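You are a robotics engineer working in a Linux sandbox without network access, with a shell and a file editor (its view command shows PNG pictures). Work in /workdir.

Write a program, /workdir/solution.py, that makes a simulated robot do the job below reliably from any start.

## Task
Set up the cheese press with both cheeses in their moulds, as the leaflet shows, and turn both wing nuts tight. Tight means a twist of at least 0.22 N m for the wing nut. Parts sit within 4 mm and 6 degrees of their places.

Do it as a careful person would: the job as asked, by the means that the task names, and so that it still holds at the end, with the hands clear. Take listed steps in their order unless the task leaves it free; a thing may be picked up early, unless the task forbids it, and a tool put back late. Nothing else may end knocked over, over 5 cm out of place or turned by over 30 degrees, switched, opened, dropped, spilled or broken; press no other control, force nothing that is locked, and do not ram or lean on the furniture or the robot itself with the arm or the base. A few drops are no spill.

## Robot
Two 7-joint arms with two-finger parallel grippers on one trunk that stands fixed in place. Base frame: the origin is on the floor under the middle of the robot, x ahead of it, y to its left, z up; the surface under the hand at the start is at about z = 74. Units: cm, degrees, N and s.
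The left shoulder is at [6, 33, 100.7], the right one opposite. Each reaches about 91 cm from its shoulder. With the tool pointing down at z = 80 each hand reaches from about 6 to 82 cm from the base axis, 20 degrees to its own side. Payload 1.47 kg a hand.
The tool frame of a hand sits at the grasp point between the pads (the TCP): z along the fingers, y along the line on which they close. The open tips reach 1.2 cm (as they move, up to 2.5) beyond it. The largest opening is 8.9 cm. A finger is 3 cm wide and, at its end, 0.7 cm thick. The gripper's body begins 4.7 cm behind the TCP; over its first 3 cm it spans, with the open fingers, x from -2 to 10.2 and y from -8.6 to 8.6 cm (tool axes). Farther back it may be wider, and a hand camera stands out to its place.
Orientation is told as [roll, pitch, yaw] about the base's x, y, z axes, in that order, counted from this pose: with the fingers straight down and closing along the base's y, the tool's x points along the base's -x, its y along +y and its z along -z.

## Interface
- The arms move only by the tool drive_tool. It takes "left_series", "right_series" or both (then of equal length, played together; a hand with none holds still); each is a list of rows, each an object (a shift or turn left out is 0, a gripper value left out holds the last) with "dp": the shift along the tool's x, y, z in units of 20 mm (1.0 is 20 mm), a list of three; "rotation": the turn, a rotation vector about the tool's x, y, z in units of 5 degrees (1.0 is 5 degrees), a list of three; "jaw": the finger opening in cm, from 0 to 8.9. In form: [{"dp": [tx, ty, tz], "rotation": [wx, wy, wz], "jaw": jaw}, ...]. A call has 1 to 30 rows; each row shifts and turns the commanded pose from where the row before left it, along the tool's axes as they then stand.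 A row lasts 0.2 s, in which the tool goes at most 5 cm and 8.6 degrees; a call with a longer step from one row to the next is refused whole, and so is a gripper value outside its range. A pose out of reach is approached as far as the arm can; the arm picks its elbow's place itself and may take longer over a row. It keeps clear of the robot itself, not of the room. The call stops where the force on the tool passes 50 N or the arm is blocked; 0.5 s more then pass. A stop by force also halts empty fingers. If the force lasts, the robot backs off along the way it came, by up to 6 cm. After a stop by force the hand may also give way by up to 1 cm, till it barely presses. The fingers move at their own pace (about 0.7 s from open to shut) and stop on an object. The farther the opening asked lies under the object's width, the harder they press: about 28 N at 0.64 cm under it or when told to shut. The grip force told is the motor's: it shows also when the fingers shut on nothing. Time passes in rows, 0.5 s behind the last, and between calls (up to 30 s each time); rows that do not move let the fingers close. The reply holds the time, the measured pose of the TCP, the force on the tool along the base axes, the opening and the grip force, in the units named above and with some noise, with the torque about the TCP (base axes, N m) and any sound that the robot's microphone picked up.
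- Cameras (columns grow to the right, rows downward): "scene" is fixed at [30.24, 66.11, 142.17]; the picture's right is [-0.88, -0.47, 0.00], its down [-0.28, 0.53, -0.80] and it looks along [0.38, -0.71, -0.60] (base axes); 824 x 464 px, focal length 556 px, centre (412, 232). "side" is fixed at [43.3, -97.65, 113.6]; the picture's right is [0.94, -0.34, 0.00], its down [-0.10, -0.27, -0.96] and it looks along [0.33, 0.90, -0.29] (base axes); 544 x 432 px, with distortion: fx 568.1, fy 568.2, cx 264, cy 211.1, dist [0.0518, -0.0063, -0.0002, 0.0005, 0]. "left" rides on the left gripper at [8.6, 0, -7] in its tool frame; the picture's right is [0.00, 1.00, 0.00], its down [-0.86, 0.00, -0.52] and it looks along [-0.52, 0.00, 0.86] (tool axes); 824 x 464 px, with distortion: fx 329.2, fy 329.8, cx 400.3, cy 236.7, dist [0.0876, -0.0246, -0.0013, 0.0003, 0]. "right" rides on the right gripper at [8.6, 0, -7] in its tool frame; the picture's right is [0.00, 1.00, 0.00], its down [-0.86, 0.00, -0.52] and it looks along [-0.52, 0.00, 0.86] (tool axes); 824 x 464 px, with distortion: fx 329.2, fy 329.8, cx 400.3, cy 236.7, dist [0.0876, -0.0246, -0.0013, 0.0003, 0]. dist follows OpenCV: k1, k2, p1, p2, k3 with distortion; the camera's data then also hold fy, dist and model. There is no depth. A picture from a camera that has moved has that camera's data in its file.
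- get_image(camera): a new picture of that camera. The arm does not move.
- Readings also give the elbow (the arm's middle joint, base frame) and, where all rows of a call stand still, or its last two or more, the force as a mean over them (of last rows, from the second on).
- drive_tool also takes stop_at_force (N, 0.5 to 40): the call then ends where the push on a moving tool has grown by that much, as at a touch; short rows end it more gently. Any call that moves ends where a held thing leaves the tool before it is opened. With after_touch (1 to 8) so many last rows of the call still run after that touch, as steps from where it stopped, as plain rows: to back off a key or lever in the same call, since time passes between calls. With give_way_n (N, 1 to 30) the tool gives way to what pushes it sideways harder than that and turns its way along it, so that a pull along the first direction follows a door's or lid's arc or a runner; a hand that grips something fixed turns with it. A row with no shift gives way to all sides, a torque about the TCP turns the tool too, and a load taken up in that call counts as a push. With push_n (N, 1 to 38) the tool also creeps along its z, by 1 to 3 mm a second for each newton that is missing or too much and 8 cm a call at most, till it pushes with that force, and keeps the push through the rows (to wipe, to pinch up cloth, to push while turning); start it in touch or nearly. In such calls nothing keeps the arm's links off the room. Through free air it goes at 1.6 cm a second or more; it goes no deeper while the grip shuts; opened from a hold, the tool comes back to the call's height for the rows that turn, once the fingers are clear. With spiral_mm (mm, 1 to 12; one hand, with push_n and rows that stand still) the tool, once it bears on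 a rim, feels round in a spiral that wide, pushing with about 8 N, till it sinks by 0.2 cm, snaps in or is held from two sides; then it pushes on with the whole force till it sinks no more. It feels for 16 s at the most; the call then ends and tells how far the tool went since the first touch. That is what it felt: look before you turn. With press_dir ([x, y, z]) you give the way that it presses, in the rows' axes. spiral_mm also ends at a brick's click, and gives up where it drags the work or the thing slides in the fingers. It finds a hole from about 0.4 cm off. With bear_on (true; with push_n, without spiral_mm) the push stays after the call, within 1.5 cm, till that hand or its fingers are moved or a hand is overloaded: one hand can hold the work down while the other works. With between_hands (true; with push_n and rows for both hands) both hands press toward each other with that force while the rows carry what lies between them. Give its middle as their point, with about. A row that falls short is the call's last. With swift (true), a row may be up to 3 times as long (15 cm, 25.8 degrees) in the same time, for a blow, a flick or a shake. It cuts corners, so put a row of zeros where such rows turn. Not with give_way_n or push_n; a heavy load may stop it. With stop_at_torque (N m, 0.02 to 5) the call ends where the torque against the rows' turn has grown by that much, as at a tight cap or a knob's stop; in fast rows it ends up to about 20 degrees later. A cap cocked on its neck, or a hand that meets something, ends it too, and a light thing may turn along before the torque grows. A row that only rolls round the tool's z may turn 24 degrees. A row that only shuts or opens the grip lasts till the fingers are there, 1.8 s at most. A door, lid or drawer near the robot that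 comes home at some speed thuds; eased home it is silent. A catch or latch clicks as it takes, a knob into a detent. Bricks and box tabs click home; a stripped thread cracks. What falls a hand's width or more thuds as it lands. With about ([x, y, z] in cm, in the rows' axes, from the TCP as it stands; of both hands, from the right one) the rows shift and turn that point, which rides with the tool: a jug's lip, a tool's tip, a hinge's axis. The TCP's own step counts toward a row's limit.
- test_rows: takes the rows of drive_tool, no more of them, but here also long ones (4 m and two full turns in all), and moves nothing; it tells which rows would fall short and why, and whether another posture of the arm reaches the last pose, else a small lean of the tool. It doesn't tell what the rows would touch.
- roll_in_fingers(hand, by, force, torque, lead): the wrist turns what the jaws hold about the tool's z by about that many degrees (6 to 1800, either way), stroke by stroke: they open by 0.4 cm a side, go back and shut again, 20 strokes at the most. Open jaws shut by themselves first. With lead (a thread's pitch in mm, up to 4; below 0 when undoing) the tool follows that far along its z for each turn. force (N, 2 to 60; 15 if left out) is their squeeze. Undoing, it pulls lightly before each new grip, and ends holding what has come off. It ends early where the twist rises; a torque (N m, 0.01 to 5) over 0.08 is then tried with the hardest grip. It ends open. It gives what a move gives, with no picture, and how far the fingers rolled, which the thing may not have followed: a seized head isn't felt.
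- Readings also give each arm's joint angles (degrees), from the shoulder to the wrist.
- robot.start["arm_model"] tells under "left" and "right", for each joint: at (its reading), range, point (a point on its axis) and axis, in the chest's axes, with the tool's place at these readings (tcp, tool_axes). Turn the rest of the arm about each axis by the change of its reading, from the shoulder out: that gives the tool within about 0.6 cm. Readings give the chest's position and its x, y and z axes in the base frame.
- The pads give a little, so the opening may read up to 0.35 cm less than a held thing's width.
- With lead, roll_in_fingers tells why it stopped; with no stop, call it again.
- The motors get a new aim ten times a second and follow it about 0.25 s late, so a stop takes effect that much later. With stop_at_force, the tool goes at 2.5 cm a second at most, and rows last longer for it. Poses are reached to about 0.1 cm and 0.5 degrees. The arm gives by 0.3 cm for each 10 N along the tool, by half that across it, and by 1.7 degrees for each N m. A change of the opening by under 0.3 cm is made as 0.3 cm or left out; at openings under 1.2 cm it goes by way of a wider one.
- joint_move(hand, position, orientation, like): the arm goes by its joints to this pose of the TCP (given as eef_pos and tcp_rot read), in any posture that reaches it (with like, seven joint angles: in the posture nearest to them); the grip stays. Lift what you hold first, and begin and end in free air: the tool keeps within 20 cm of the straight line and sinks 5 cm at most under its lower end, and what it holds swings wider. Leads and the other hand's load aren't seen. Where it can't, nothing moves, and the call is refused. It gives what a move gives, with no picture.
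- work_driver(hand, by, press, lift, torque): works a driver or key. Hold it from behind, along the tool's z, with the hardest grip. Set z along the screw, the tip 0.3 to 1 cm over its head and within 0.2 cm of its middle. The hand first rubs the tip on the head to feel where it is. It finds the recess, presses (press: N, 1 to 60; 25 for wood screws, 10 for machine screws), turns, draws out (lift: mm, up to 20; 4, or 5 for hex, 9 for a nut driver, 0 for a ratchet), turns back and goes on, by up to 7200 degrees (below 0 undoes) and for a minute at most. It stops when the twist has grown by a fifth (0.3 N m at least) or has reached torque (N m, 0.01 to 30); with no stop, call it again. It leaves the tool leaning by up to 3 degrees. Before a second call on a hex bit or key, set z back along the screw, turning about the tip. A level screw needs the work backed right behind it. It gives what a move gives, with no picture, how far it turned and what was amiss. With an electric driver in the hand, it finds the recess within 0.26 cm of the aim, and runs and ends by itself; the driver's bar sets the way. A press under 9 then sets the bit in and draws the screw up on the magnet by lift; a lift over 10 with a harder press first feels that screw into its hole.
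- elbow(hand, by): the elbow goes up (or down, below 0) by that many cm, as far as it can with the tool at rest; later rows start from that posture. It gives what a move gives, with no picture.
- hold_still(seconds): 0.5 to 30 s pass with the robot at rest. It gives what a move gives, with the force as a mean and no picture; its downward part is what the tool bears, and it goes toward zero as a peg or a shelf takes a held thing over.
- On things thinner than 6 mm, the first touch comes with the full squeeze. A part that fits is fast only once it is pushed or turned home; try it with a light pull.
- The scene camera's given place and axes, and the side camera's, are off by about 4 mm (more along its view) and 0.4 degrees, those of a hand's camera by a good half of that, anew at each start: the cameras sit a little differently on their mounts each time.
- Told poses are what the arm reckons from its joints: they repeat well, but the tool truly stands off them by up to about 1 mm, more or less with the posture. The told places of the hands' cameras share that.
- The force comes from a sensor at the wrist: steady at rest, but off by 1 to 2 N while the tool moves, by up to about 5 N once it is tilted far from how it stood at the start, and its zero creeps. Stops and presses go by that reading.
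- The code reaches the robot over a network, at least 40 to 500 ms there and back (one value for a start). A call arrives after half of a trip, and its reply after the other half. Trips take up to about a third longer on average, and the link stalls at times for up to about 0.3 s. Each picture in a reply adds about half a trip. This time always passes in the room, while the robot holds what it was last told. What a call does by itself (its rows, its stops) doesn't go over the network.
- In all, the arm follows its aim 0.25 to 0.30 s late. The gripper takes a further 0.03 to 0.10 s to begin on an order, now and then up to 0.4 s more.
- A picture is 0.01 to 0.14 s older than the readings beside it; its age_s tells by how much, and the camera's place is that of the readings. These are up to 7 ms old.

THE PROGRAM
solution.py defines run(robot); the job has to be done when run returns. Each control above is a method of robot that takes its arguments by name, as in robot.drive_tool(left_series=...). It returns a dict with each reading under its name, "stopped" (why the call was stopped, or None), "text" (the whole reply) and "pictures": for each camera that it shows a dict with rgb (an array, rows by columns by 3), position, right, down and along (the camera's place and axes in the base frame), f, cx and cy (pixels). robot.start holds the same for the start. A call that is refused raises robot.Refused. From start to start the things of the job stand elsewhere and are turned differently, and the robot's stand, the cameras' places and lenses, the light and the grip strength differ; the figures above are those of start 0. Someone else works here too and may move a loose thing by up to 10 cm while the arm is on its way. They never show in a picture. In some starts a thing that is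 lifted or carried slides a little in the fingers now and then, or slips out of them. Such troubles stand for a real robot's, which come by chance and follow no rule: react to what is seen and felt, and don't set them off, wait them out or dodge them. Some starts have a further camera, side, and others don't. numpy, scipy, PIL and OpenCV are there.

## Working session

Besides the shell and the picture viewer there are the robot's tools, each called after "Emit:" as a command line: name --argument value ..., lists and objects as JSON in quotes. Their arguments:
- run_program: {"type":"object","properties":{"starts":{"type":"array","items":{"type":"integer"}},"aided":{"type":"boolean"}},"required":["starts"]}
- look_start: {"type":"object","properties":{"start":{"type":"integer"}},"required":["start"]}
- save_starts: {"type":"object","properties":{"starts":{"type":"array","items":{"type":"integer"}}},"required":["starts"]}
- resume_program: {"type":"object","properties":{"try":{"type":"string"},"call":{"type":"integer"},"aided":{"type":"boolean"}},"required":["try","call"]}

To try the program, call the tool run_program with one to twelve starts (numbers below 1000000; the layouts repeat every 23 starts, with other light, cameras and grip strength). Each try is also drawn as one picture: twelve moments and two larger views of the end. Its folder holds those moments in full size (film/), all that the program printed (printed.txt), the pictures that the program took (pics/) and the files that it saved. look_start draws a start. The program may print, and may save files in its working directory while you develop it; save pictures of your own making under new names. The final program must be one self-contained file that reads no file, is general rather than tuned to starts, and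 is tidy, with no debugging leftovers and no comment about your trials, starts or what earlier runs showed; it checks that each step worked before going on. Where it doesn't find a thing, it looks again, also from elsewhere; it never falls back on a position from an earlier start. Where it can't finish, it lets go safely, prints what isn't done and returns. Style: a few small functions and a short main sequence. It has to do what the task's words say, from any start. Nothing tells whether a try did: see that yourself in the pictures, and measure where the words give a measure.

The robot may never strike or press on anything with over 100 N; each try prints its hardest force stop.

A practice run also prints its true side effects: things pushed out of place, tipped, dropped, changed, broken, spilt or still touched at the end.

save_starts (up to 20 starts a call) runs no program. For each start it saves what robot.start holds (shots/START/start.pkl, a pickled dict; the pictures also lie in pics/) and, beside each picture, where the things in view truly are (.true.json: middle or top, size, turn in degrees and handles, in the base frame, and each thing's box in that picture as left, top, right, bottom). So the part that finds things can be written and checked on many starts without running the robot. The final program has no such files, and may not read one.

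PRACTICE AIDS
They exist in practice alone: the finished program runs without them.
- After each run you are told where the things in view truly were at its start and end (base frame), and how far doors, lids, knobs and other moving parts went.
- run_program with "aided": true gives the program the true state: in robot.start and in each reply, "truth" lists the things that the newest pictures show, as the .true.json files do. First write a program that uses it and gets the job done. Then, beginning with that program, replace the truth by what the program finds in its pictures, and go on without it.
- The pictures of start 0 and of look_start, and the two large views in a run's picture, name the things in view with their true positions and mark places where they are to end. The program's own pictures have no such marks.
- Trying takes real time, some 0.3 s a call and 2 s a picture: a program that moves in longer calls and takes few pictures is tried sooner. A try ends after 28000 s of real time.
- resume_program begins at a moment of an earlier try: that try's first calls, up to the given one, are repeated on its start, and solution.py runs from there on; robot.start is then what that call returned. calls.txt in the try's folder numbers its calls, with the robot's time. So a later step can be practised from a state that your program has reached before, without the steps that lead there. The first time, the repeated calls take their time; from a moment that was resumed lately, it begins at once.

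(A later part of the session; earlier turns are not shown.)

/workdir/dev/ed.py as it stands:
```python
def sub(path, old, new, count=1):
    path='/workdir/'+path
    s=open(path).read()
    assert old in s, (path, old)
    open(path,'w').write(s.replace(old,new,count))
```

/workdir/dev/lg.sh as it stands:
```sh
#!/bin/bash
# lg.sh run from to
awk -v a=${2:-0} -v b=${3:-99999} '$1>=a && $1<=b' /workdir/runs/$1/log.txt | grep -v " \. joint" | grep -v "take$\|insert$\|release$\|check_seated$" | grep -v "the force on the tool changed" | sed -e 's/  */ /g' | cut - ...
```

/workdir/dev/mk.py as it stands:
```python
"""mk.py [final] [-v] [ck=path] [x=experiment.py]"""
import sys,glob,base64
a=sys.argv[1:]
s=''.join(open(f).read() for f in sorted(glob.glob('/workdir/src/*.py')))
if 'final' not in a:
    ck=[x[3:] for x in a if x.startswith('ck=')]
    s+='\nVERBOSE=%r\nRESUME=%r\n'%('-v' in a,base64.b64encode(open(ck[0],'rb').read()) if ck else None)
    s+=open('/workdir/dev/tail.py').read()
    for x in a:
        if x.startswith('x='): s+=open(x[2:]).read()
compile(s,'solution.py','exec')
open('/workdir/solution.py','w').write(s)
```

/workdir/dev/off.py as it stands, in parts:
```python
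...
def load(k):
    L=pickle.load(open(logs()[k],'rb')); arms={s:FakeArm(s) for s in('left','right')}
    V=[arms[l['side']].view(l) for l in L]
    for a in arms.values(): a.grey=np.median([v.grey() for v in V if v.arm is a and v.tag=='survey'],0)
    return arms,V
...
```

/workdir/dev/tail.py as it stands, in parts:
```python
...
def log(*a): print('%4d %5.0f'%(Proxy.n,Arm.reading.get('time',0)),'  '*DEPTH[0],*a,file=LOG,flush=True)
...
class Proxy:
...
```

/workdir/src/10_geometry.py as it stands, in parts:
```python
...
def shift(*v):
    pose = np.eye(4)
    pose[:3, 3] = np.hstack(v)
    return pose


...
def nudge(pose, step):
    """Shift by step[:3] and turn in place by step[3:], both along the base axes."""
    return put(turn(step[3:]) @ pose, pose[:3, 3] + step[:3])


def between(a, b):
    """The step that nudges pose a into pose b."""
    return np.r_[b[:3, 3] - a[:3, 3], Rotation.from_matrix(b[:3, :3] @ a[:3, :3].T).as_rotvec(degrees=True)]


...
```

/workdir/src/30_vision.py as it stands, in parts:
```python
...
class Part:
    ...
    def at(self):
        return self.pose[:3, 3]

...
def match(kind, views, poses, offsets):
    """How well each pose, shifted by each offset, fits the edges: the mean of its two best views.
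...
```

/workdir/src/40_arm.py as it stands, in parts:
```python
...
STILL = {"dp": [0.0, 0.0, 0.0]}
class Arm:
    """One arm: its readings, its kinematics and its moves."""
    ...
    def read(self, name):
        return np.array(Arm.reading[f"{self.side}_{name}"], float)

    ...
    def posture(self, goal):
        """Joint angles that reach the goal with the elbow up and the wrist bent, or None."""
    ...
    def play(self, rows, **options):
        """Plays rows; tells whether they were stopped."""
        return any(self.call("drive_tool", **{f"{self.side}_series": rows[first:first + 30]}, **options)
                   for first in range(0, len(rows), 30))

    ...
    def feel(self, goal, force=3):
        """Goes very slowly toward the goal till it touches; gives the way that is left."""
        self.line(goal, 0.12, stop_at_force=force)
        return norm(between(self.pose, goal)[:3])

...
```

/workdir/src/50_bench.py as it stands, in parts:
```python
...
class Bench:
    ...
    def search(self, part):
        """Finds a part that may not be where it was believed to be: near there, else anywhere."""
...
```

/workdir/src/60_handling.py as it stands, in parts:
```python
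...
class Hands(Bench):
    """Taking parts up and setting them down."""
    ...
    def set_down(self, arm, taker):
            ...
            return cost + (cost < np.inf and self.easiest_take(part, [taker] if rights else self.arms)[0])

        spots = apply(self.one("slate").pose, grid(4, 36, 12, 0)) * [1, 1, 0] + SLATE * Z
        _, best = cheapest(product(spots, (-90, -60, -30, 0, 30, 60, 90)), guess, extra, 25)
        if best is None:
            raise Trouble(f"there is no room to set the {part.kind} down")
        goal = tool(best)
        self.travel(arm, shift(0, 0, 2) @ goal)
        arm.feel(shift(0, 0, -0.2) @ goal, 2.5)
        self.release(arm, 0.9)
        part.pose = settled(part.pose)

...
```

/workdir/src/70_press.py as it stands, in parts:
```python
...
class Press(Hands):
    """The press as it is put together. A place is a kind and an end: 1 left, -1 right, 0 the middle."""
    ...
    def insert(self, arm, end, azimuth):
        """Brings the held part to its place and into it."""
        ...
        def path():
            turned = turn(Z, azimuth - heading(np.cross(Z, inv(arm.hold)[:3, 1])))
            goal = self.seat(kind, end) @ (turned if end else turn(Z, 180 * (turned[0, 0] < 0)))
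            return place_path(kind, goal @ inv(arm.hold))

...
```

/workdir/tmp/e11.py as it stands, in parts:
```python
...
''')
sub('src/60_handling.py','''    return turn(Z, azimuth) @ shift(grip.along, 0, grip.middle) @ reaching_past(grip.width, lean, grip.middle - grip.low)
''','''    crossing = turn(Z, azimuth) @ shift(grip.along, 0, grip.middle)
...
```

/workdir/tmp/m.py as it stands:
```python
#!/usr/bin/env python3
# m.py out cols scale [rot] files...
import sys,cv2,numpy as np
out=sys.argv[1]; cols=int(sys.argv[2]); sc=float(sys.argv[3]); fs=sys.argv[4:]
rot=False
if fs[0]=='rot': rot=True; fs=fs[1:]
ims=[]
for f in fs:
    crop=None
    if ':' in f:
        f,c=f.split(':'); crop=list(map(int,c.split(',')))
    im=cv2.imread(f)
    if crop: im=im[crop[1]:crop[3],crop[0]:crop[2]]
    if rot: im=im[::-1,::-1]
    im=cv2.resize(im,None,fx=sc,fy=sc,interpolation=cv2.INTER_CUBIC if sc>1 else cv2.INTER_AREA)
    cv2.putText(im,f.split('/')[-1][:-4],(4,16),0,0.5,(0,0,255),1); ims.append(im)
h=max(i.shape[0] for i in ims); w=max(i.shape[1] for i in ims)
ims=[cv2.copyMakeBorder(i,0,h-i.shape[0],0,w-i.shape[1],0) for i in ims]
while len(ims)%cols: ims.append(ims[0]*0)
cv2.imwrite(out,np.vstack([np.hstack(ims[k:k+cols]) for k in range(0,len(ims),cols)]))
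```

```bash
cd /workdir && python3 - <<'E'
import sys; sys.path.insert(0,'/workdir/dev')
from ed import sub
sub('src/60_handling.py','arm.feel(shift(0, 0, -0.2) @ goal, 2.5)','arm.feel(goal, 2.5)')
E
cat > tmp/x_drop.py <<'E'

# ---- practice only: let parts fall at random moments, to see how the recovery copes
import random
RNG=random.Random(); DROP={'at':None,'done':set()}
_take=Hands.take; _swing=Arm.swing; _line=Arm.line
def _drop(arm):
    DROP['at']=None; log('FORCED DROP',arm.load.kind,arm.load.at); print(Proxy.n,'drop',arm.load.kind,arm.load.at.round(0))
    load,arm.load=arm.load,None
    arm.play([{"jaw":min(arm.gap+2.5,8.9)},STILL]); arm.load=load; arm.play([{"jaw":0.0}])
def take(s,arm,part,tool_for):
    DROP['at']=None; _take(s,arm,part,tool_for)
    key=id(part)
    if key not in DROP['done'] and RNG.random()<(1 if part.kind in('bar','drain board') else 0.6):
        DROP['done'].add(key); DROP['at']=RNG.choice([0,1,1,1,1,2,3,4,5,6])
def swing(s,goal,joints=None,splits=3):
    if s.load and DROP['at'] is not None and splits==3:
        if DROP['at']<=0:
            half=nudge(s.pose,between(s.pose,goal)*RNG.random()*[1,1,1,0,0,0])
            if s.posture(half) is not None: _swing(s,half)
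            _drop(s)
        DROP['at']-=1
    return _swing(s,goal,joints,splits)
def line(s,goal,*a,**k):
    if s.load and DROP['at'] is not None:
        if DROP['at']<=0:
            _line(s,nudge(s.pose,between(s.pose,goal)*RNG.random()*0.8),*a,**k); _drop(s)
        DROP['at']-=1
    return _line(s,goal,*a,**k)
Hands.take=take; Arm.swing=swing; Arm.line=line
Press.tighten=lambda s:print('built')
_pt=Press.take
def ptake(s,arm,part,tool_for):
    log('take'); return take(s,arm,part,tool_for)
Press.take=ptake
E
python3 dev/mk.py x=tmp/x_drop.py
```

```text
(no output)
```

Emit:
run_program --starts '[0,1,2,5,7,8,9,13,14,17]' --aided true

```text
start 0: the program ran to its end; ended at 397 s after 174 calls; force stops 0; side effects: cp mould0 is still touched; picture: runs/029_start0/film.png
truly, at the start (base frame, cm): press bed middle [67.9, -11.1, 82.4], turned 87.0 degrees; drain board middle [50.1, -3.7, 76.8], turned -9.0 degrees; cheese mould middle [73.0, 11.3, 77.7], turned 93.0 degrees; small round cheese middle [64.0, 11.5, 76.7], turned -90.0 degrees; follower middle [74.5, -29.5, 77.3], turned -90.0 degrees; cheese mould middle [81.7, 26.1, 77.7], turned -3.0 degrees; small round cheese middle [63.1, 28.0, 76.7], turned -120.0 degrees; follower middle [63.8, -30.8, 77.3], turned -68.0 degrees; press bar middle [77.5, -41.0, 75.7], turned -17.0 degrees; wing nut middle [46.5, 6.9, 74.9], turned -31.0 degrees; wing nut middle [53.2, -24.6, 75.8], turned 83.0 degrees; cheese press parts board middle [65.5, -9.5, 74.4], turned -90.0 degrees
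truly, at the end (base frame, cm): press bed middle [67.9, -11.1, 82.4], turned 87.0 degrees; drain board middle [68.0, -11.0, 79.5], turned -93.0 degrees; cheese mould middle [67.8, -15.8, 81.4], turned 42.0 degrees; small round cheese middle [68.3, -6.2, 80.4], turned -19.0 degrees; follower middle [74.5, -29.5, 77.3], turned -90.0 degrees; cheese mould middle [81.7, 26.1, 77.7], turned -3.0 degrees; small round cheese middle [67.8, -15.8, 80.4], turned -1.0 degrees; follower middle [63.8, -30.8, 77.3], turned -68.0 degrees; press bar middle [77.5, -41.0, 75.7], turned -17.0 degrees; wing nut middle [46.5, 6.9, 74.9], turned -31.0 degrees; wing nut middle [53.3, -24.3, 75.8], turned 83.0 degrees; cheese press parts board middle [65.5, -9.5, 74.4], turned -90.0 degrees; cheese press leaflet middle [93.0, -9.8, 87.3], turned -89.0 degrees; sponge middle [58.5, -75.5, 89.6]
38 drop drain board [50. -4. 88.]
39 heard: thud
40 trouble insert the drain board slipped out of the fingers
40 search drain board
82 drop cheese [ 64. -16.  84.]
84 trouble insert the cheese slipped out of the fingers
84 search cheese
125 drop cheese [64.  6. 96.]
126 heard: thud
127 trouble insert the cheese slipped out of the fingers
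127 search cheese
172 drop mould [ 68. -16.  79.]
^^^^^
  File "solution.py", line 1211, in lower
    if arm.feel(shift(0, 0, -0.5) @ home) > 0.5 + slack:
       ~~~~~~~~^^^^^^^^^^^^^^^^^^^^^^^^^^
  File "solution.py", line 1462, in f
    try: r=inner(s,*a,**k)
           ~~~~~^^^^^^^^^^
  File "solution.py", line 575, in feel
    self.line(goal, 0.12, stop_at_force=force)
    ~~~~~~~~~^^^^^^^^^^^^^^^^^^^^^^^^^^^^^^^^^
  File "solution.py", line 1546, in line
    DROP['at']-=1
TypeError: unsupported operand type(s) for -=: 'NoneType' and 'int'

calls 174 sim 397.0 real 543

start 1: the program ran to its end; ended at 977 s after 479 calls; force stops 0; side effects: none; picture: runs/029_start1/film.png
truly, at the start (base frame, cm): press bed middle [64.0, 0.5, 82.4], turned -90.0 degrees; drain board middle [44.7, -0.9, 76.8], turned 111.0 degrees; cheese mould middle [67.7, 22.2, 77.7], turned 50.0 degrees; small round cheese middle [59.0, 21.5, 76.7], turned -90.0 degrees; follower middle [72.5, -18.5, 77.3], turned 73.0 degrees; cheese mould middle [71.6, 36.5, 77.7], turned 169.0 degrees; small round cheese middle [59.0, 38.2, 76.7], turned -76.0 degrees; follower middle [60.0, -19.5, 77.3], turned -90.0 degrees; press bar middle [66.0, -34.9, 75.7], turned 154.0 degrees; wing nut middle [51.0, 33.5, 75.8], turned -142.0 degrees; wing nut middle [42.3, -16.1, 75.0], turned -72.0 degrees; cheese press parts board middle [60.5, 0.5, 74.4], turned -90.0 degrees
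truly, at the end (base frame, cm): press bed middle [64.0, 0.5, 82.4], turned -90.0 degrees; drain board middle [64.1, 0.5, 79.5], turned 90.0 degrees; cheese mould middle [64.1, -4.4, 81.4], turned 33.0 degrees; small round cheese middle [64.2, -4.3, 80.4], turned -103.0 degrees; follower middle [64.2, -4.4, 84.6], turned 56.0 degrees; cheese mould middle [64.1, 5.4, 81.4], turned 0.0 degrees; small round cheese middle [64.1, 5.3, 80.4], turned 91.0 degrees; follower middle [64.1, 5.4, 84.6], turned -70.0 degrees; press bar middle [58.6, 0.0, 81.0], turned -171.0 degrees; wing nut middle [51.2, 33.6, 75.8], turned -142.0 degrees; wing nut middle [42.2, -16.1, 74.9], turned -72.0 degrees; sponge middle [53.5, -65.5, 89.6]; coffee bean beaker middle [39.0, -75.0, 92.0], turned 90.0 degrees
27 search wing nut
49 drop drain board [62.  0. 80.]
51 trouble insert the drain board slipped out of the fingers
51 search drain board
91 drop cheese [59. 25. 96.]
92 heard: thud
93 trouble insert the cheese slipped out of the fingers
93 search cheese
152 drop mould [67. 17. 95.]
153 heard: thud
154 trouble insert the mould slipped out of the fingers
154 search mould
197 drop mould [63.  4. 84.]
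199 trouble insert the mould slipped out of the fingers
199 search mould
262 drop follower [64.  5. 85.]
264 trouble feel the follower slipped out of the fingers
264 search follower
326 drop bar [60. -3. 96.]
327 heard: thud
328 trouble insert the bar slipped out of the fingers
328 search bar
357 trouble shove the bar can't be got at
363 trouble inspect the bar is not where it was
363 search bar
375 trouble inspect the bar is not where it was
375 search bar
387 trouble shove the bar can't be got at
393 trouble shove the bar can't be got at
399 trouble shove the bar can't be got at
405 trouble shove the bar can't be got at
411 trouble shove the bar can't be got at
417 trouble shove the bar can't be got at
423 trouble shove the bar can't be got at
429 trouble shove the bar can't be got at
435 trouble shove the bar can't be got at
441 trouble shove the bar can't be got at
447 trouble shove the bar can't be got at
453 trouble shove the bar can't be got at
459 trouble shove the bar can't be got at
465 trouble shove the bar can't be got at
471 trouble shove the bar can't be got at
477 trouble shove the bar can't be got at
Stopped because the bar can't be got at. Not done: the bar, the right wing nut, the left wing nut, tightening the wing nuts.
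calls 479 sim 976.6 real 1164

start 2: the program ran to its end; ended at 365 s after 153 calls; force stops 0; side effects: cp mould0 is still touched; picture: runs/029_start2/film.png
truly, at the start (base frame, cm): press bed middle [68.2, -3.8, 82.4], turned -90.0 degrees; drain board middle [49.5, -6.8, 76.8], turned -78.0 degrees; cheese mould middle [73.7, 17.2, 77.7], turned -90.0 degrees; small round cheese middle [63.2, 17.2, 76.7], turned -90.0 degrees; follower middle [77.0, -21.7, 77.3], turned 97.0 degrees; cheese mould middle [72.7, 33.5, 77.7], turned -141.0 degrees; small round cheese middle [75.7, 24.6, 76.7], turned 94.0 degrees; follower middle [64.1, -23.8, 77.3], turned -90.0 degrees; press bar middle [75.6, -34.9, 75.7], turned -154.0 degrees; wing nut middle [55.6, 12.3, 75.8], turned 72.0 degrees; wing nut middle [54.0, -20.0, 75.8], turned 77.0 degrees; cheese press parts board middle [64.7, -3.8, 74.4], turned -90.0 degrees
truly, at the end (base frame, cm): press bed middle [68.2, -3.8, 82.4], turned -90.0 degrees; drain board middle [68.2, -3.8, 79.5], turned -90.0 degrees; cheese mould middle [68.1, 0.9, 81.4], turned -21.0 degrees; small round cheese middle [68.2, -8.6, 80.4], turned -104.0 degrees; follower middle [77.1, -21.7, 77.3], turned 97.0 degrees; cheese mould middle [68.2, -8.6, 81.4], turned 138.0 degrees; small round cheese middle [68.2, 1.0, 80.4], turned 153.0 degrees; follower middle [64.1, -23.8, 77.3], turned -90.0 degrees; press bar middle [75.6, -34.9, 75.7], turned -154.0 degrees; wing nut middle [55.7, 12.6, 75.8], turned 72.0 degrees; wing nut middle [54.1, -19.7, 75.8], turned 77.0 degrees; cheese press parts board middle [64.7, -3.8, 74.4], turned -90.0 degrees; cheese press leaflet middle [92.7, -4.5, 87.3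], turned -90.0 degrees; sponge middle [58.5, -70.5, 89.6]
39 drop drain board [58. -5. 95.]
40 heard: thud
41 trouble insert the drain board slipped out of the fingers
41 search drain board
151 drop mould [68.  1. 80.]
^^^^^
  File "solution.py", line 1211, in lower
    if arm.feel(shift(0, 0, -0.5) @ home) > 0.5 + slack:
       ~~~~~~~~^^^^^^^^^^^^^^^^^^^^^^^^^^
  File "solution.py", line 1462, in f
    try: r=inner(s,*a,**k)
           ~~~~~^^^^^^^^^^
  File "solution.py", line 575, in feel
    self.line(goal, 0.12, stop_at_force=force)
    ~~~~~~~~~^^^^^^^^^^^^^^^^^^^^^^^^^^^^^^^^^
  File "solution.py", line 1546, in line
    DROP['at']-=1
TypeError: unsupported operand type(s) for -=: 'NoneType' and 'int'

calls 153 sim 364.4 real 522

start 5: the program ran to its end; ended at 3064 s after 1183 calls; force stops 0; side effects: none; picture: runs/029_start5/film.png
truly, at the start (base frame, cm): press bed middle [69.0, 0.5, 82.4], turned -90.0 degrees; drain board middle [48.1, 19.3, 76.8], turned 9.0 degrees; cheese mould middle [72.9, 20.5, 77.7], turned 52.0 degrees; small round cheese middle [63.6, 19.8, 76.7], turned -19.0 degrees; follower middle [75.1, -18.1, 77.3], turned 46.0 degrees; cheese mould middle [80.8, 29.6, 77.7], turned -19.0 degrees; small round cheese middle [64.0, 31.0, 76.7], turned -90.0 degrees; follower middle [65.0, -19.5, 77.3], turned -90.0 degrees; press bar middle [69.9, -38.2, 75.7], turned -81.0 degrees; wing nut middle [58.6, 38.3, 75.8], turned 18.0 degrees; wing nut middle [55.3, -23.1, 75.8], turned -45.0 degrees; cheese press parts board middle [65.5, 0.5, 74.4], turned -90.0 degrees
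truly, at the end (base frame, cm): press bed middle [69.0, 0.5, 82.4], turned -90.0 degrees; drain board middle [65.7, 0.5, 80.1], turned 90.0 degrees; cheese mould middle [72.9, 20.5, 77.7], turned 52.0 degrees; small round cheese middle [63.6, 19.8, 76.7], turned -19.0 degrees; follower middle [75.1, -18.1, 77.3], turned 46.0 degrees; cheese mould middle [80.8, 29.6, 77.7], turned -19.0 degrees; small round cheese middle [64.0, 31.0, 76.7], turned -90.0 degrees; follower middle [65.0, -19.5, 77.3], turned -90.0 degrees; press bar middle [69.9, -38.2, 75.7], turned -81.0 degrees; wing nut middle [58.8, 38.4, 75.8], turned 18.0 degrees; wing nut middle [55.4, -23.3, 75.8], turned -45.0 degrees; sponge middle [58.5, -65.5, 89.6]; coffee bean beaker middle [44.0, -75.0, 92.0], turned 90.0 degrees
40 drop drain board [65.  0. 82.]
42 trouble insert the drain board slipped out of the fingers
42 search drain board
102 trouble search the drain board can't be found
102 search drain board
162 trouble search the drain board can't be found
162 search drain board
222 trouble search the drain board can't be found
222 search drain board
282 trouble search the drain board can't be found
282 search drain board
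342 trouble search the drain board can't be found
342 search drain board
402 trouble search the drain board can't be found
402 search drain board
462 trouble search the drain board can't be found
462 search drain board
522 trouble search the drain board can't be found
522 search drain board
582 trouble search the drain board can't be found
582 search drain board
642 trouble search the drain board can't be found
642 search drain board
702 trouble search the drain board can't be found
702 search drain board
762 trouble search the drain board can't be found
762 search drain board
822 trouble search the drain board can't be found
822 search drain board
882 trouble search the drain board can't be found
882 search drain board
942 trouble search the drain board can't be found
942 search drain board
1002 trouble search the drain board can't be found
1002 search drain board
1062 trouble search the drain board can't be found
1062 search drain board
1122 trouble search the drain board can't be found
1122 search drain board
1182 trouble search the drain board can't be found
Stopped because the drain board can't be found. Not done: the drain board, the right cheese, the left cheese, the right mould, the left mould, the left follower, the right follower, the bar, the right wing nut, the left wing nut, tightening the wing nuts.
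calls 1183 sim 3063.9 real 3599

start 7: the program ran to its end; ended at 360 s after 183 calls; force stops 0; side effects: none; picture: runs/029_start7/film.png
truly, at the start (base frame, cm): press bed middle [64.0, 0.5, 82.4], turned -90.0 degrees; drain board middle [45.3, 0.4, 76.8], turned 37.0 degrees; cheese mould middle [69.5, 21.5, 77.7], turned -90.0 degrees; small round cheese middle [59.8, 18.8, 76.7], turned 29.0 degrees; follower middle [69.5, -19.5, 77.3], turned -90.0 degrees; cheese mould middle [76.5, 34.0, 77.7], turned 71.0 degrees; small round cheese middle [61.5, 33.1, 76.7], turned -128.0 degrees; follower middle [60.0, -19.5, 77.3], turned -90.0 degrees; press bar middle [61.9, -28.3, 75.7], turned 9.0 degrees; wing nut middle [52.6, 25.5, 75.8], turned -164.0 degrees; wing nut middle [40.4, -12.9, 74.9], turned -179.0 degrees; cheese press parts board middle [60.5, 0.5, 74.4], turned -90.0 degrees
truly, at the end (base frame, cm): press bed middle [64.0, 0.5, 82.4], turned -90.0 degrees; drain board middle [60.7, 0.6, 80.1], turned -90.0 degrees; cheese mould middle [69.5, 21.5, 77.7], turned -90.0 degrees; small round cheese middle [59.8, 18.8, 76.7], turned 29.0 degrees; follower middle [69.5, -19.5, 77.3], turned -90.0 degrees; cheese mould middle [76.5, 34.0, 77.7], turned 71.0 degrees; small round cheese middle [61.5, 33.1, 76.7], turned -128.0 degrees; follower middle [60.0, -19.5, 77.3], turned -90.0 degrees; press bar middle [61.9, -28.3, 75.7], turned 9.0 degrees; wing nut middle [52.8, 25.5, 75.8], turned -164.0 degrees; wing nut middle [40.4, -12.9, 74.9], turned -179.0 degrees; sponge middle [53.5, -65.5, 89.6]; coffee bean beaker middle [39.0, -75.0, 92.0], turned 90.0 degrees
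41 drop drain board [60.  1. 84.]
43 trouble insert the drain board slipped out of the fingers
43 search drain board
73 trouble shove the drain board can't be got at
79 trouble shove the drain board can't be got at
85 trouble shove the drain board can't be got at
91 trouble shove the drain board can't be got at
97 trouble shove the drain board can't be got at
103 trouble shove the drain board can't be got at
109 trouble shove the drain board can't be got at
115 trouble shove the drain board can't be got at
121 trouble shove the drain board can't be got at
127 trouble shove the drain board can't be got at
133 trouble shove the drain board can't be got at
139 trouble shove the drain board can't be got at
145 trouble shove the drain board can't be got at
151 trouble shove the drain board can't be got at
157 trouble shove the drain board can't be got at
163 trouble shove the drain board can't be got at
169 trouble shove the drain board can't be got at
175 trouble shove the drain board can't be got at
181 trouble shove the drain board can't be got at
Stopped because the drain board can't be got at. Not done: the drain board, the right cheese, the left cheese, the right mould, the left mould, the left follower, the right follower, the bar, the right wing nut, the left wing nut, tightening the wing nuts.
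calls 183 sim 360.3 real 468

start 8: the program ran to its end; ended at 342 s after 181 calls; force stops 0; side effects: none; picture: runs/029_start8/film.png
truly, at the start (base frame, cm): press bed middle [63.1, 4.0, 82.4], turned -91.0 degrees; drain board middle [45.6, 5.3, 76.8], turned -2.0 degrees; cheese mould middle [73.0, 25.2, 77.7], turned 2.0 degrees; small round cheese middle [57.8, 23.9, 76.7], turned 89.0 degrees; follower middle [68.4, -16.1, 77.3], turned -91.0 degrees; cheese mould middle [69.2, 40.3, 77.7], turned 98.0 degrees; small round cheese middle [60.0, 40.6, 76.7], turned -144.0 degrees; follower middle [60.9, -16.5, 77.3], turned -87.0 degrees; press bar middle [59.8, -33.6, 75.7], turned 150.0 degrees; wing nut middle [53.7, 40.4, 75.8], turned -117.0 degrees; wing nut middle [54.6, -13.4, 75.8], turned -3.0 degrees; cheese press parts board middle [59.6, 4.1, 74.4], turned -91.0 degrees
truly, at the end (base frame, cm): press bed middle [63.1, 4.0, 82.4], turned -91.0 degrees; drain board middle [59.9, 4.1, 80.1], turned 89.0 degrees; cheese mould middle [73.0, 25.2, 77.7], turned 2.0 degrees; small round cheese middle [57.8, 23.9, 76.7], turned 89.0 degrees; follower middle [68.4, -16.1, 77.3], turned -91.0 degrees; cheese mould middle [69.2, 40.3, 77.7], turned 98.0 degrees; small round cheese middle [60.0, 40.6, 76.7], turned -144.0 degrees; follower middle [60.9, -16.5, 77.3], turned -87.0 degrees; press bar middle [59.8, -33.6, 75.7], turned 150.0 degrees; wing nut middle [53.8, 40.6, 75.8], turned -117.0 degrees; wing nut middle [54.9, -13.4, 75.8], turned -3.0 degrees; sponge middle [53.5, -60.5, 89.6]; coffee bean beaker middle [39.0, -70.0, 92.0], turned 90.0 degrees
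40 drop drain board [59.  4. 82.]
42 trouble insert the drain board slipped out of the fingers
42 search drain board
71 trouble shove the drain board can't be got at
77 trouble shove the drain board can't be got at
83 trouble shove the drain board can't be got at
89 trouble shove the drain board can't be got at
95 trouble shove the drain board can't be got at
101 trouble shove the drain board can't be got at
107 trouble shove the drain board can't be got at
113 trouble shove the drain board can't be got at
119 trouble shove the drain board can't be got at
125 trouble shove the drain board can't be got at
131 trouble shove the drain board can't be got at
137 trouble shove the drain board can't be got at
143 trouble shove the drain board can't be got at
149 trouble shove the drain board can't be got at
155 trouble shove the drain board can't be got at
161 trouble shove the drain board can't be got at
167 trouble shove the drain board can't be got at
173 trouble shove the drain board can't be got at
179 trouble shove the drain board can't be got at
Stopped because the drain board can't be got at. Not done: the drain board, the right cheese, the left cheese, the right mould, the left mould, the left follower, the right follower, the bar, the right wing nut, the left wing nut, tightening the wing nuts.
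calls 181 sim 341.8 real 490

start 9: the program ran to its end; ended at 401 s after 201 calls; force stops 0; side effects: none; picture: runs/029_start9/film.png
truly, at the start (base frame, cm): press bed middle [63.6, -8.9, 82.4], turned -89.0 degrees; drain board middle [46.4, -10.2, 76.8], turned 72.0 degrees; cheese mould middle [65.9, 9.5, 77.7], turned -172.0 degrees; small round cheese middle [58.3, 12.0, 76.7], turned -89.0 degrees; follower middle [69.3, -28.9, 77.3], turned -89.0 degrees; cheese mould middle [74.6, 22.1, 77.7], turned 178.0 degrees; small round cheese middle [57.6, 27.6, 76.7], turned 98.0 degrees; follower middle [59.8, -29.0, 77.3], turned -89.0 degrees; press bar middle [61.7, -43.1, 75.7], turned 173.0 degrees; wing nut middle [40.3, 14.9, 74.9], turned 179.0 degrees; wing nut middle [45.3, -24.2, 75.8], turned -112.0 degrees; cheese press parts board middle [60.1, -9.0, 74.4], turned -89.0 degrees
truly, at the end (base frame, cm): press bed middle [63.6, -8.9, 82.4], turned -89.0 degrees; drain board middle [60.2, -9.1, 80.1], turned 91.0 degrees; cheese mould middle [65.9, 9.5, 77.7], turned -172.0 degrees; small round cheese middle [58.3, 12.0, 76.7], turned -89.0 degrees; follower middle [69.3, -28.9, 77.3], turned -89.0 degrees; cheese mould middle [74.6, 22.1, 77.7], turned 178.0 degrees; small round cheese middle [57.6, 27.6, 76.7], turned 98.0 degrees; follower middle [59.8, -29.0, 77.3], turned -89.0 degrees; press bar middle [61.7, -43.1, 75.7], turned 173.0 degrees; wing nut middle [40.3, 14.9, 74.9], turned 179.0 degrees; wing nut middle [45.4, -23.9, 75.8], turned -112.0 degrees; sponge middle [53.5, -75.5, 89.6]
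41 drop drain board [60. -9. 82.]
43 trouble insert the drain board slipped out of the fingers
43 search drain board
91 trouble shove the drain board can't be got at
97 trouble shove the drain board can't be got at
103 trouble shove the drain board can't be got at
109 trouble shove the drain board can't be got at
115 trouble shove the drain board can't be got at
121 trouble shove the drain board can't be got at
127 trouble shove the drain board can't be got at
133 trouble shove the drain board can't be got at
139 trouble shove the drain board can't be got at
145 trouble shove the drain board can't be got at
151 trouble shove the drain board can't be got at
157 trouble shove the drain board can't be got at
163 trouble shove the drain board can't be got at
169 trouble shove the drain board can't be got at
175 trouble shove the drain board can't be got at
181 trouble shove the drain board can't be got at
187 trouble shove the drain board can't be got at
193 trouble shove the drain board can't be got at
199 trouble shove the drain board can't be got at
Stopped because the drain board can't be got at. Not done: the drain board, the right cheese, the left cheese, the right mould, the left mould, the left follower, the right follower, the bar, the right wing nut, the left wing nut, tightening the wing nuts.
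calls 201 sim 401.1 real 508

start 13: the program ran to its end; ended at 350 s after 181 calls; force stops 0; side effects: none; picture: runs/029_start13/film.png
truly, at the start (base frame, cm): press bed middle [69.0, 0.5, 82.4], turned -90.0 degrees; drain board middle [51.3, 6.5, 76.8], turned 89.0 degrees; cheese mould middle [74.5, 21.5, 77.7], turned -90.0 degrees; small round cheese middle [64.0, 21.5, 76.7], turned -90.0 degrees; follower middle [74.5, -19.5, 77.3], turned -90.0 degrees; cheese mould middle [72.7, 35.1, 77.7], turned -48.0 degrees; small round cheese middle [81.2, 37.1, 76.7], turned -2.0 degrees; follower middle [66.0, -18.1, 77.3], turned 175.0 degrees; press bar middle [74.1, -29.3, 75.7], turned -10.0 degrees; wing nut middle [46.3, 18.8, 74.9], turned -124.0 degrees; wing nut middle [53.4, -23.8, 75.8], turned 82.0 degrees; coffee bean beaker middle [44.0, -75.0, 92.0], turned 90.0 degrees; sponge middle [58.5, -65.5, 89.6]; cheese press parts board middle [65.5, 0.5, 74.4], turned -90.0 degrees
truly, at the end (base frame, cm): press bed middle [69.0, 0.5, 82.4], turned -90.0 degrees; drain board middle [65.8, 0.5, 80.1], turned 91.0 degrees; cheese mould middle [74.5, 21.5, 77.7], turned -90.0 degrees; small round cheese middle [64.0, 21.5, 76.7], turned -90.0 degrees; follower middle [74.5, -19.5, 77.3], turned -90.0 degrees; cheese mould middle [72.7, 35.1, 77.7], turned -48.0 degrees; small round cheese middle [81.2, 37.1, 76.7], turned -2.0 degrees; follower middle [66.0, -18.1, 77.3], turned 175.0 degrees; press bar middle [74.1, -29.3, 75.7], turned -10.0 degrees; wing nut middle [46.3, 18.8, 74.9], turned -124.0 degrees; wing nut middle [53.5, -23.5, 75.8], turned 82.0 degrees; sponge middle [58.5, -65.5, 89.6]; coffee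 bean beaker middle [44.0, -75.0, 92.0], turned 90.0 degrees
40 drop drain board [65.  1. 82.]
42 trouble insert the drain board slipped out of the fingers
42 search drain board
71 trouble shove the drain board can't be got at
77 trouble shove the drain board can't be got at
83 trouble shove the drain board can't be got at
89 trouble shove the drain board can't be got at
95 trouble shove the drain board can't be got at
101 trouble shove the drain board can't be got at
107 trouble shove the drain board can't be got at
113 trouble shove the drain board can't be got at
119 trouble shove the drain board can't be got at
125 trouble shove the drain board can't be got at
131 trouble shove the drain board can't be got at
137 trouble shove the drain board can't be got at
143 trouble shove the drain board can't be got at
149 trouble shove the drain board can't be got at
155 trouble shove the drain board can't be got at
161 trouble shove the drain board can't be got at
167 trouble shove the drain board can't be got at
173 trouble shove the drain board can't be got at
179 trouble shove the drain board can't be got at
Stopped because the drain board can't be got at. Not done: the drain board, the right cheese, the left cheese, the right mould, the left mould, the left follower, the right follower, the bar, the right wing nut, the left wing nut, tightening the wing nuts.
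calls 181 sim 350.3 real 495

start 14: the program ran to its end; ended at 305 s after 136 calls; force stops 0; side effects: cp mould0 is still touched; picture: runs/029_start14/film.png
truly, at the start (base frame, cm): press bed middle [67.1, -3.4, 82.4], turned -103.0 degrees; drain board middle [43.8, -13.2, 76.8], turned 166.0 degrees; cheese mould middle [69.5, 16.5, 77.7], turned -90.0 degrees; small round cheese middle [59.0, 16.5, 76.7], turned -90.0 degrees; follower middle [69.5, -24.5, 77.3], turned -90.0 degrees; cheese mould middle [77.0, 30.2, 77.7], turned -142.0 degrees; small round cheese middle [61.4, 28.6, 76.7], turned -177.0 degrees; follower middle [58.3, -22.5, 77.3], turned 94.0 degrees; press bar middle [59.3, -42.6, 75.7], turned 103.0 degrees; wing nut middle [51.9, 2.8, 75.8], turned 148.0 degrees; wing nut middle [48.5, -2.8, 75.8], turned -179.0 degrees; cheese press parts board middle [60.5, -4.5, 74.4], turned -90.0 degrees
truly, at the end (base frame, cm): press bed middle [67.1, -3.4, 82.4], turned -103.0 degrees; drain board middle [67.1, -3.3, 79.5], turned 77.0 degrees; cheese mould middle [66.1, -8.0, 81.4], turned -151.0 degrees; small round cheese middle [66.2, -8.0, 80.4], turned -60.0 degrees; follower middle [69.5, -24.5, 77.3], turned -90.0 degrees; cheese mould middle [77.0, 30.2, 77.7], turned -142.0 degrees; small round cheese middle [68.3, 1.4, 80.4], turned -148.0 degrees; follower middle [58.3, -22.5, 77.3], turned 94.0 degrees; press bar middle [59.3, -42.6, 75.7], turned 103.0 degrees; wing nut middle [52.1, 2.7, 75.8], turned 148.0 degrees; wing nut middle [48.3, -2.8, 75.8], turned -179.0 degrees; cheese press parts board middle [60.5, -4.5, 74.4], turned -90.0 degrees; cheese press leaflet middle [88.3, -1.9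, 87.3], turned -90.0 degrees; sponge middle [53.5, -70.5, 89.6]
39 drop drain board [52. -8. 95.]
40 heard: thud
41 trouble insert the drain board slipped out of the fingers
41 search drain board
74 trouble fit_part the cheese lies otherwise than it seemed
134 drop mould [66. -8. 81.]
^^^^^
  File "solution.py", line 1211, in lower
    if arm.feel(shift(0, 0, -0.5) @ home) > 0.5 + slack:
       ~~~~~~~~^^^^^^^^^^^^^^^^^^^^^^^^^^
  File "solution.py", line 1462, in f
    try: r=inner(s,*a,**k)
           ~~~~~^^^^^^^^^^
  File "solution.py", line 575, in feel
    self.line(goal, 0.12, stop_at_force=force)
    ~~~~~~~~~^^^^^^^^^^^^^^^^^^^^^^^^^^^^^^^^^
  File "solution.py", line 1546, in line
    DROP['at']-=1
TypeError: unsupported operand type(s) for -=: 'NoneType' and 'int'

calls 136 sim 305.1 real 443

start 17: the program ran to its end; ended at 443 s after 170 calls; force stops 0; side effects: cp mould1 is still touched; picture: runs/029_start17/film.png
truly, at the start (base frame, cm): press bed middle [66.2, 0.7, 82.4], turned 104.0 degrees; drain board middle [46.1, -0.7, 76.8], turned 92.0 degrees; cheese mould middle [69.1, 21.5, 77.7], turned -91.0 degrees; small round cheese middle [58.6, 21.7, 76.7], turned -91.0 degrees; follower middle [68.5, -19.5, 77.3], turned -91.0 degrees; cheese mould middle [78.3, 30.8, 77.5], turned -89.0 degrees; small round cheese middle [61.4, 35.9, 76.7], turned 127.0 degrees; follower middle [59.0, -19.4, 77.3], turned -91.0 degrees; press bar middle [66.5, -33.5, 75.7], turned -148.0 degrees; wing nut middle [41.2, 22.8, 74.9], turned 130.0 degrees; wing nut middle [41.4, -12.8, 74.9], turned -13.0 degrees; coffee bean beaker middle [39.0, -75.0, 92.0], turned 90.0 degrees; sponge middle [53.5, -65.5, 89.6]; cheese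 press parts board middle [59.8, 0.6, 74.4], turned -91.0 degrees
truly, at the end (base frame, cm): press bed middle [66.2, 0.7, 82.4], turned 104.0 degrees; drain board middle [66.1, 0.8, 79.5], turned 104.0 degrees; cheese mould middle [67.2, -3.9, 81.4], turned -124.0 degrees; small round cheese middle [67.1, -3.9, 80.4], turned -91.0 degrees; follower middle [68.5, -19.5, 77.3], turned -91.0 degrees; cheese mould middle [64.1, 2.4, 84.7], turned -15.0 degrees; small round cheese middle [65.1, 5.4, 80.4], turned -180.0 degrees; follower middle [59.0, -19.4, 77.3], turned -91.0 degrees; press bar middle [66.5, -33.5, 75.7], turned -148.0 degrees; wing nut middle [41.2, 22.8, 74.9], turned 130.0 degrees; wing nut middle [41.4, -12.8, 74.9], turned -13.0 degrees; cheese press parts board middle [59.8, 0.6, 74.4], turned -91.0 degrees; cheese press leaflet middle [87.7, 0.5, 87.3], turned -90.0 degrees; sponge middle [53.5, -65.5, 89.6]; coffee bean beaker middle [39.0, -75.0, 92.0], turned 90.0 degrees
39 drop drain board [59. -0. 95.]
40 heard: thud
41 trouble insert the drain board slipped out of the fingers
41 search drain board
101 drop cheese [61. 30. 96.]
102 heard: thud
103 trouble insert the cheese slipped out of the fingers
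103 search cheese
168 drop mould [64.  3. 84.]
ile "solution.py", line 1269, in fit_part
    self.insert(arm, end, putting)
    ~~~~~~~~~~~^^^^^^^^^^^^^^^^^^^
  File "solution.py", line 1462, in f
    try: r=inner(s,*a,**k)
           ~~~~~^^^^^^^^^^
  File "solution.py", line 1228, in insert
    arm.line(shift(0, 0, look[2, 3] - entry[2, 3]) @ entry, 1)
    ~~~~~~~~^^^^^^^^^^^^^^^^^^^^^^^^^^^^^^^^^^^^^^^^^^^^^^^^^^
  File "solution.py", line 1546, in line
    DROP['at']-=1
TypeError: unsupported operand type(s) for -=: 'NoneType' and 'int'

calls 170 sim 442.4 real 596
```

```bash
cd /workdir; bash dev/lg.sh 029_start13 40 77 | cut -c1-150; echo; bash dev/lg.sh 029_start5 40 60 | cut -c1-150; echo; bash dev/lg.sh 029_start1 326 392 | cut -c1-150
```

```text
 40 109 FORCED DROP drain board [65.27 0.59 81.92]
 42 111 TROUBLE in insert the drain board slipped out of the fingers
 42 111 recover
 42 111 search drain board
 49 123 refit drain board [65.23 0.6 81.91] y89.8 t0.0 s0.24 err [-0.57 0.1 3.71] yaw -1.2 tilt 9
 49 123 candidate drain board [63.85 -0.85 74.9 ] y113.1 t0.0 s0.17 err [-1.95 -1.35 -3.3 ] yaw 22.1 tilt 9
 66 154 candidate drain board [85.04 -9.89 74.7 ] y87.9 t28.8 s0.62 err [ 20.15 -10.3 -3.73] yaw -3.1 tilt 9
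 66 154 == drain board 0
 66 154 plan None
 66 154 inspect
 71 168 refit drain board [ 86.28 -10.28 75.24] y88.4 t20.9 s0.48 err [ 21.13 -10.96 -3.09] yaw -2.6 tilt 9
 71 168 shove
 71 168 TROUBLE in shove the drain board can't be got at
 71 168 recover
 71 168 == drain board 0
 71 168 plan None
 71 168 inspect
 77 178 refit drain board [ 86.29 -10.17 75.24] y89.1 t20.9 s0.63 err [ 21.15 -10.85 -3.09] yaw -1.9 tilt 9
 77 178 shove
 77 178 TROUBLE in shove the drain board can't be got at
 77 178 recover
 77 178 == drain board 0
 77 178 plan None
 77 178 inspect

 40 128 FORCED DROP drain board [65.3 0.48 81.89]
 42 131 TROUBLE in insert the drain board slipped out of the fingers
 42 131 recover
 42 131 search drain board
 49 146 refit drain board [65.35 0.53 81.88] y90.2 t0.2 s0.26 err [-0.36 0.04 3.68] yaw 0.2 tilt 9
 49 146 candidate drain board [63.03 -0.69 74.9 ] y114.5 t0.0 s0.14 err [-2.67 -1.19 -3.3 ] yaw 24.5 tilt 9

 326 704 FORCED DROP bar [60.33 -2.73 96.34]
 327 704 heard: thud
 328 708 TROUBLE in insert the bar slipped out of the fingers
 328 708 recover
 328 708 search bar
 334 716 refit bar [60.18 -2.6 96.33] y153.2 t0.1 s0.13 err [ 1.59 -2.6 16.13] yaw -35.8 tilt 157
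 334 716 candidate bar [57.61 0.1 74.9 ] y11.3 t0.0 s0.19 err [-0.99 0.1 -5.3 ] yaw 2.3 tilt 157
 352 747 candidate bar [78.6 -6.49 75.48] y87.9 t12.8 s0.51 err [20.17 -6.44 -4.74] yaw 78.9 tilt 157
 352 747 == bar 0
 352 747 plan None
 352 747 inspect
 357 761 refit bar [78.98 -6.75 74.69] y90.1 t5.6 s0.52 err [20.43 -6.7 -5.51] yaw 81.1 tilt 157
 357 761 shove
 357 761 TROUBLE in shove the bar can't be got at
 357 761 recover
 357 761 == bar 0
 357 761 plan None
 357 761 inspect
 363 772 refit bar [79. -6.81 74.69] y90.1 t5.6 s0.42 err [20.46 -6.75 -5.51] yaw 81.1 tilt 157
 363 772 TROUBLE in inspect the bar is not where it was
 363 772 recover
 363 772 search bar
 370 783 refit bar [78.97 -6.75 74. ] y89.8 t0.0 s0.63 err [20.37 -6.75 -6.2 ] yaw 80.8 tilt 157
 370 783 candidate bar [80.22 -5.82 73.62] y89.9 t1.8 s0.85 err [21.59 -5.82 -6.58] yaw 80.9 tilt 157
 370 783 == bar 0
 370 783 plan None
 370 783 inspect
 375 793 refit bar [80.32 -5.82 73.62] y89.9 t1.8 s0.00 err [21.69 -5.82 -6.58] yaw 80.9 tilt 157
 375 793 TROUBLE in inspect the bar is not where it was
 375 793 recover
 375 793 search bar
 382 804 refit bar [80.23 -5.97 73.62] y89.9 t1.8 s0.85 err [21.6 -5.97 -6.58] yaw 80.9 tilt 157
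 382 804 candidate bar [80.23 -6.18 73.61] y89.9 t1.7 s0.85 err [21.6 -6.19 -6.59] yaw 80.9 tilt 157
 382 804 == bar 0
 382 804 plan None
 382 804 inspect
 387 814 refit bar [80.35 -5.07 73.91] y89.9 t1.7 s0.64 err [21.73 -5.07 -6.29] yaw 80.9 tilt 157
 387 814 shove
 387 814 TROUBLE in shove the bar can't be got at
 387 814 recover
 387 814 == bar 0
 387 814 plan None
 387 814 inspect
```

```bash
cd /workdir && python3 - <<'E'
import glob,re
rows=[]
for f in sorted(glob.glob('runs/0[12]*/log.txt')):
    if '029_' in f or f<'runs/016': continue
    L=open(f).read().split('\n'); last=None
    for i,l in enumerate(L):
        m=re.match(r'\s*(\d+)\s+(\d+)\s+(insert|set_down)$',l)
        if m: last=(int(m[1]),int(m[2]),m[3])
        if 'slipped out' in l and 'TROUBLE' in l:
            m=re.match(r'\s*(\d+)\s+(\d+)\s+TROUBLE in (\w+) the (.*) slipped',l); p=re.search(r'\. (\w+) \w (\{.*?\}) (\[.*?\])',L[i-1])
            if m[3]=='take' or not last: rows.append((m[4],'take',0,0,p and p[1],p and p[3])); continue
            rows.append((m[4],last[2],int(m[1])-last[0],int(m[2])-last[1],p and p[1],p and p[3]))
from collections import Counter
print(Counter((r[1],r[2],r[4]) for r in rows).most_common())
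for r in rows:
    if r[1]=='insert' and r[2]>1: print(r)
E
```

```text
[(('insert', 1, 'drive'), 12), (('set_down', 1, 'drive'), 11), (('take', 0, 'drive'), 7), (('set_down', 2, 'joint'), 6), (('insert', 2, 'joint'), 6), (('set_down', 3, 'drive'), 5), (('set_down', 1, None), 4), (('set_down', 4, 'drive'), 1), (('set_down', 5, 'drive'), 1), (('insert', 8, 'drive'), 1)]
('bar', 'insert', 2, 5, 'joint', '[67.82, -31.54, 99.13]')
('mould', 'insert', 2, 5, 'joint', '[75.43, 16.25, 98.98]')
('mould', 'insert', 2, 5, 'joint', '[69.99, 5.25, 98.9]')
('bar', 'insert', 2, 4, 'joint', '[60.67, -45.19, 98.97]')
('bar', 'insert', 2, 4, 'joint', '[62.5, -39.82, 99.3]')
('mould', 'insert', 2, 3, 'joint', '[72.06, 15.23, 99.33]')
('follower', 'insert', 8, 13, 'drive', '[65.46, -7.84, 90.91]')
```

```bash
cd /workdir && mkdir -p tmp/bak && rm -rf tmp/bak/src_029 && cp -r src tmp/bak/src_029 && ls runs/029_start13/pics | sed -n 1,60p | tr '\n' ' '; python3 tmp/m.py tmp/a.png 2 0.75 $(ls runs/029_start13/pics/*.png | grep -v "/000_" | sort -t/ -k4 -n | sed -n '17,18p') $(python3 - <<'E'
import pickle,glob,os
d='runs/029_start1/'; recs=pickle.load(open(d+'views.pkl','rb'))
files=sorted((f for f in glob.glob(d+'pics/*.png') if not os.path.basename(f).startswith('000_')),key=lambda f:int(os.path.basename(f).split('_')[0]))[-len(recs):]
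print(*[f for r,f in zip(recs,files) if 328<r['n']<=334][:2])
E
)
```

```text
000_left.json 000_left.png 000_right.json 000_right.png 000_scene.json 000_scene.png 000_side.json 000_side.png 004_left.json 004_left.png 006_left.json 006_left.png 009_left.json 009_left.png 011_left.json 011_left.png 015_right.json 015_right.png 017_right.json 017_right.png 020_right.json 020_right.png 022_right.json 022_right.png 025_right.json 025_right.png 028_right.json 028_right.png 032_left.json 032_left.png 034_left.json 034_left.png 041_left.json 041_left.png 057_left.json 057_left.png 060_left.json 060_left.png 062_left.json 062_left.png 065_left.json 065_left.png 067_left.json 067_left.png 069_left.json 069_left.png 072_left.json 072_left.png 075_right.json 075_right.png 078_right.json 078_right.png 080_right.json 080_right.png 082_right.json 082_right.png 088_right.json 088_right.png 095_right.json 095_right.png 
```

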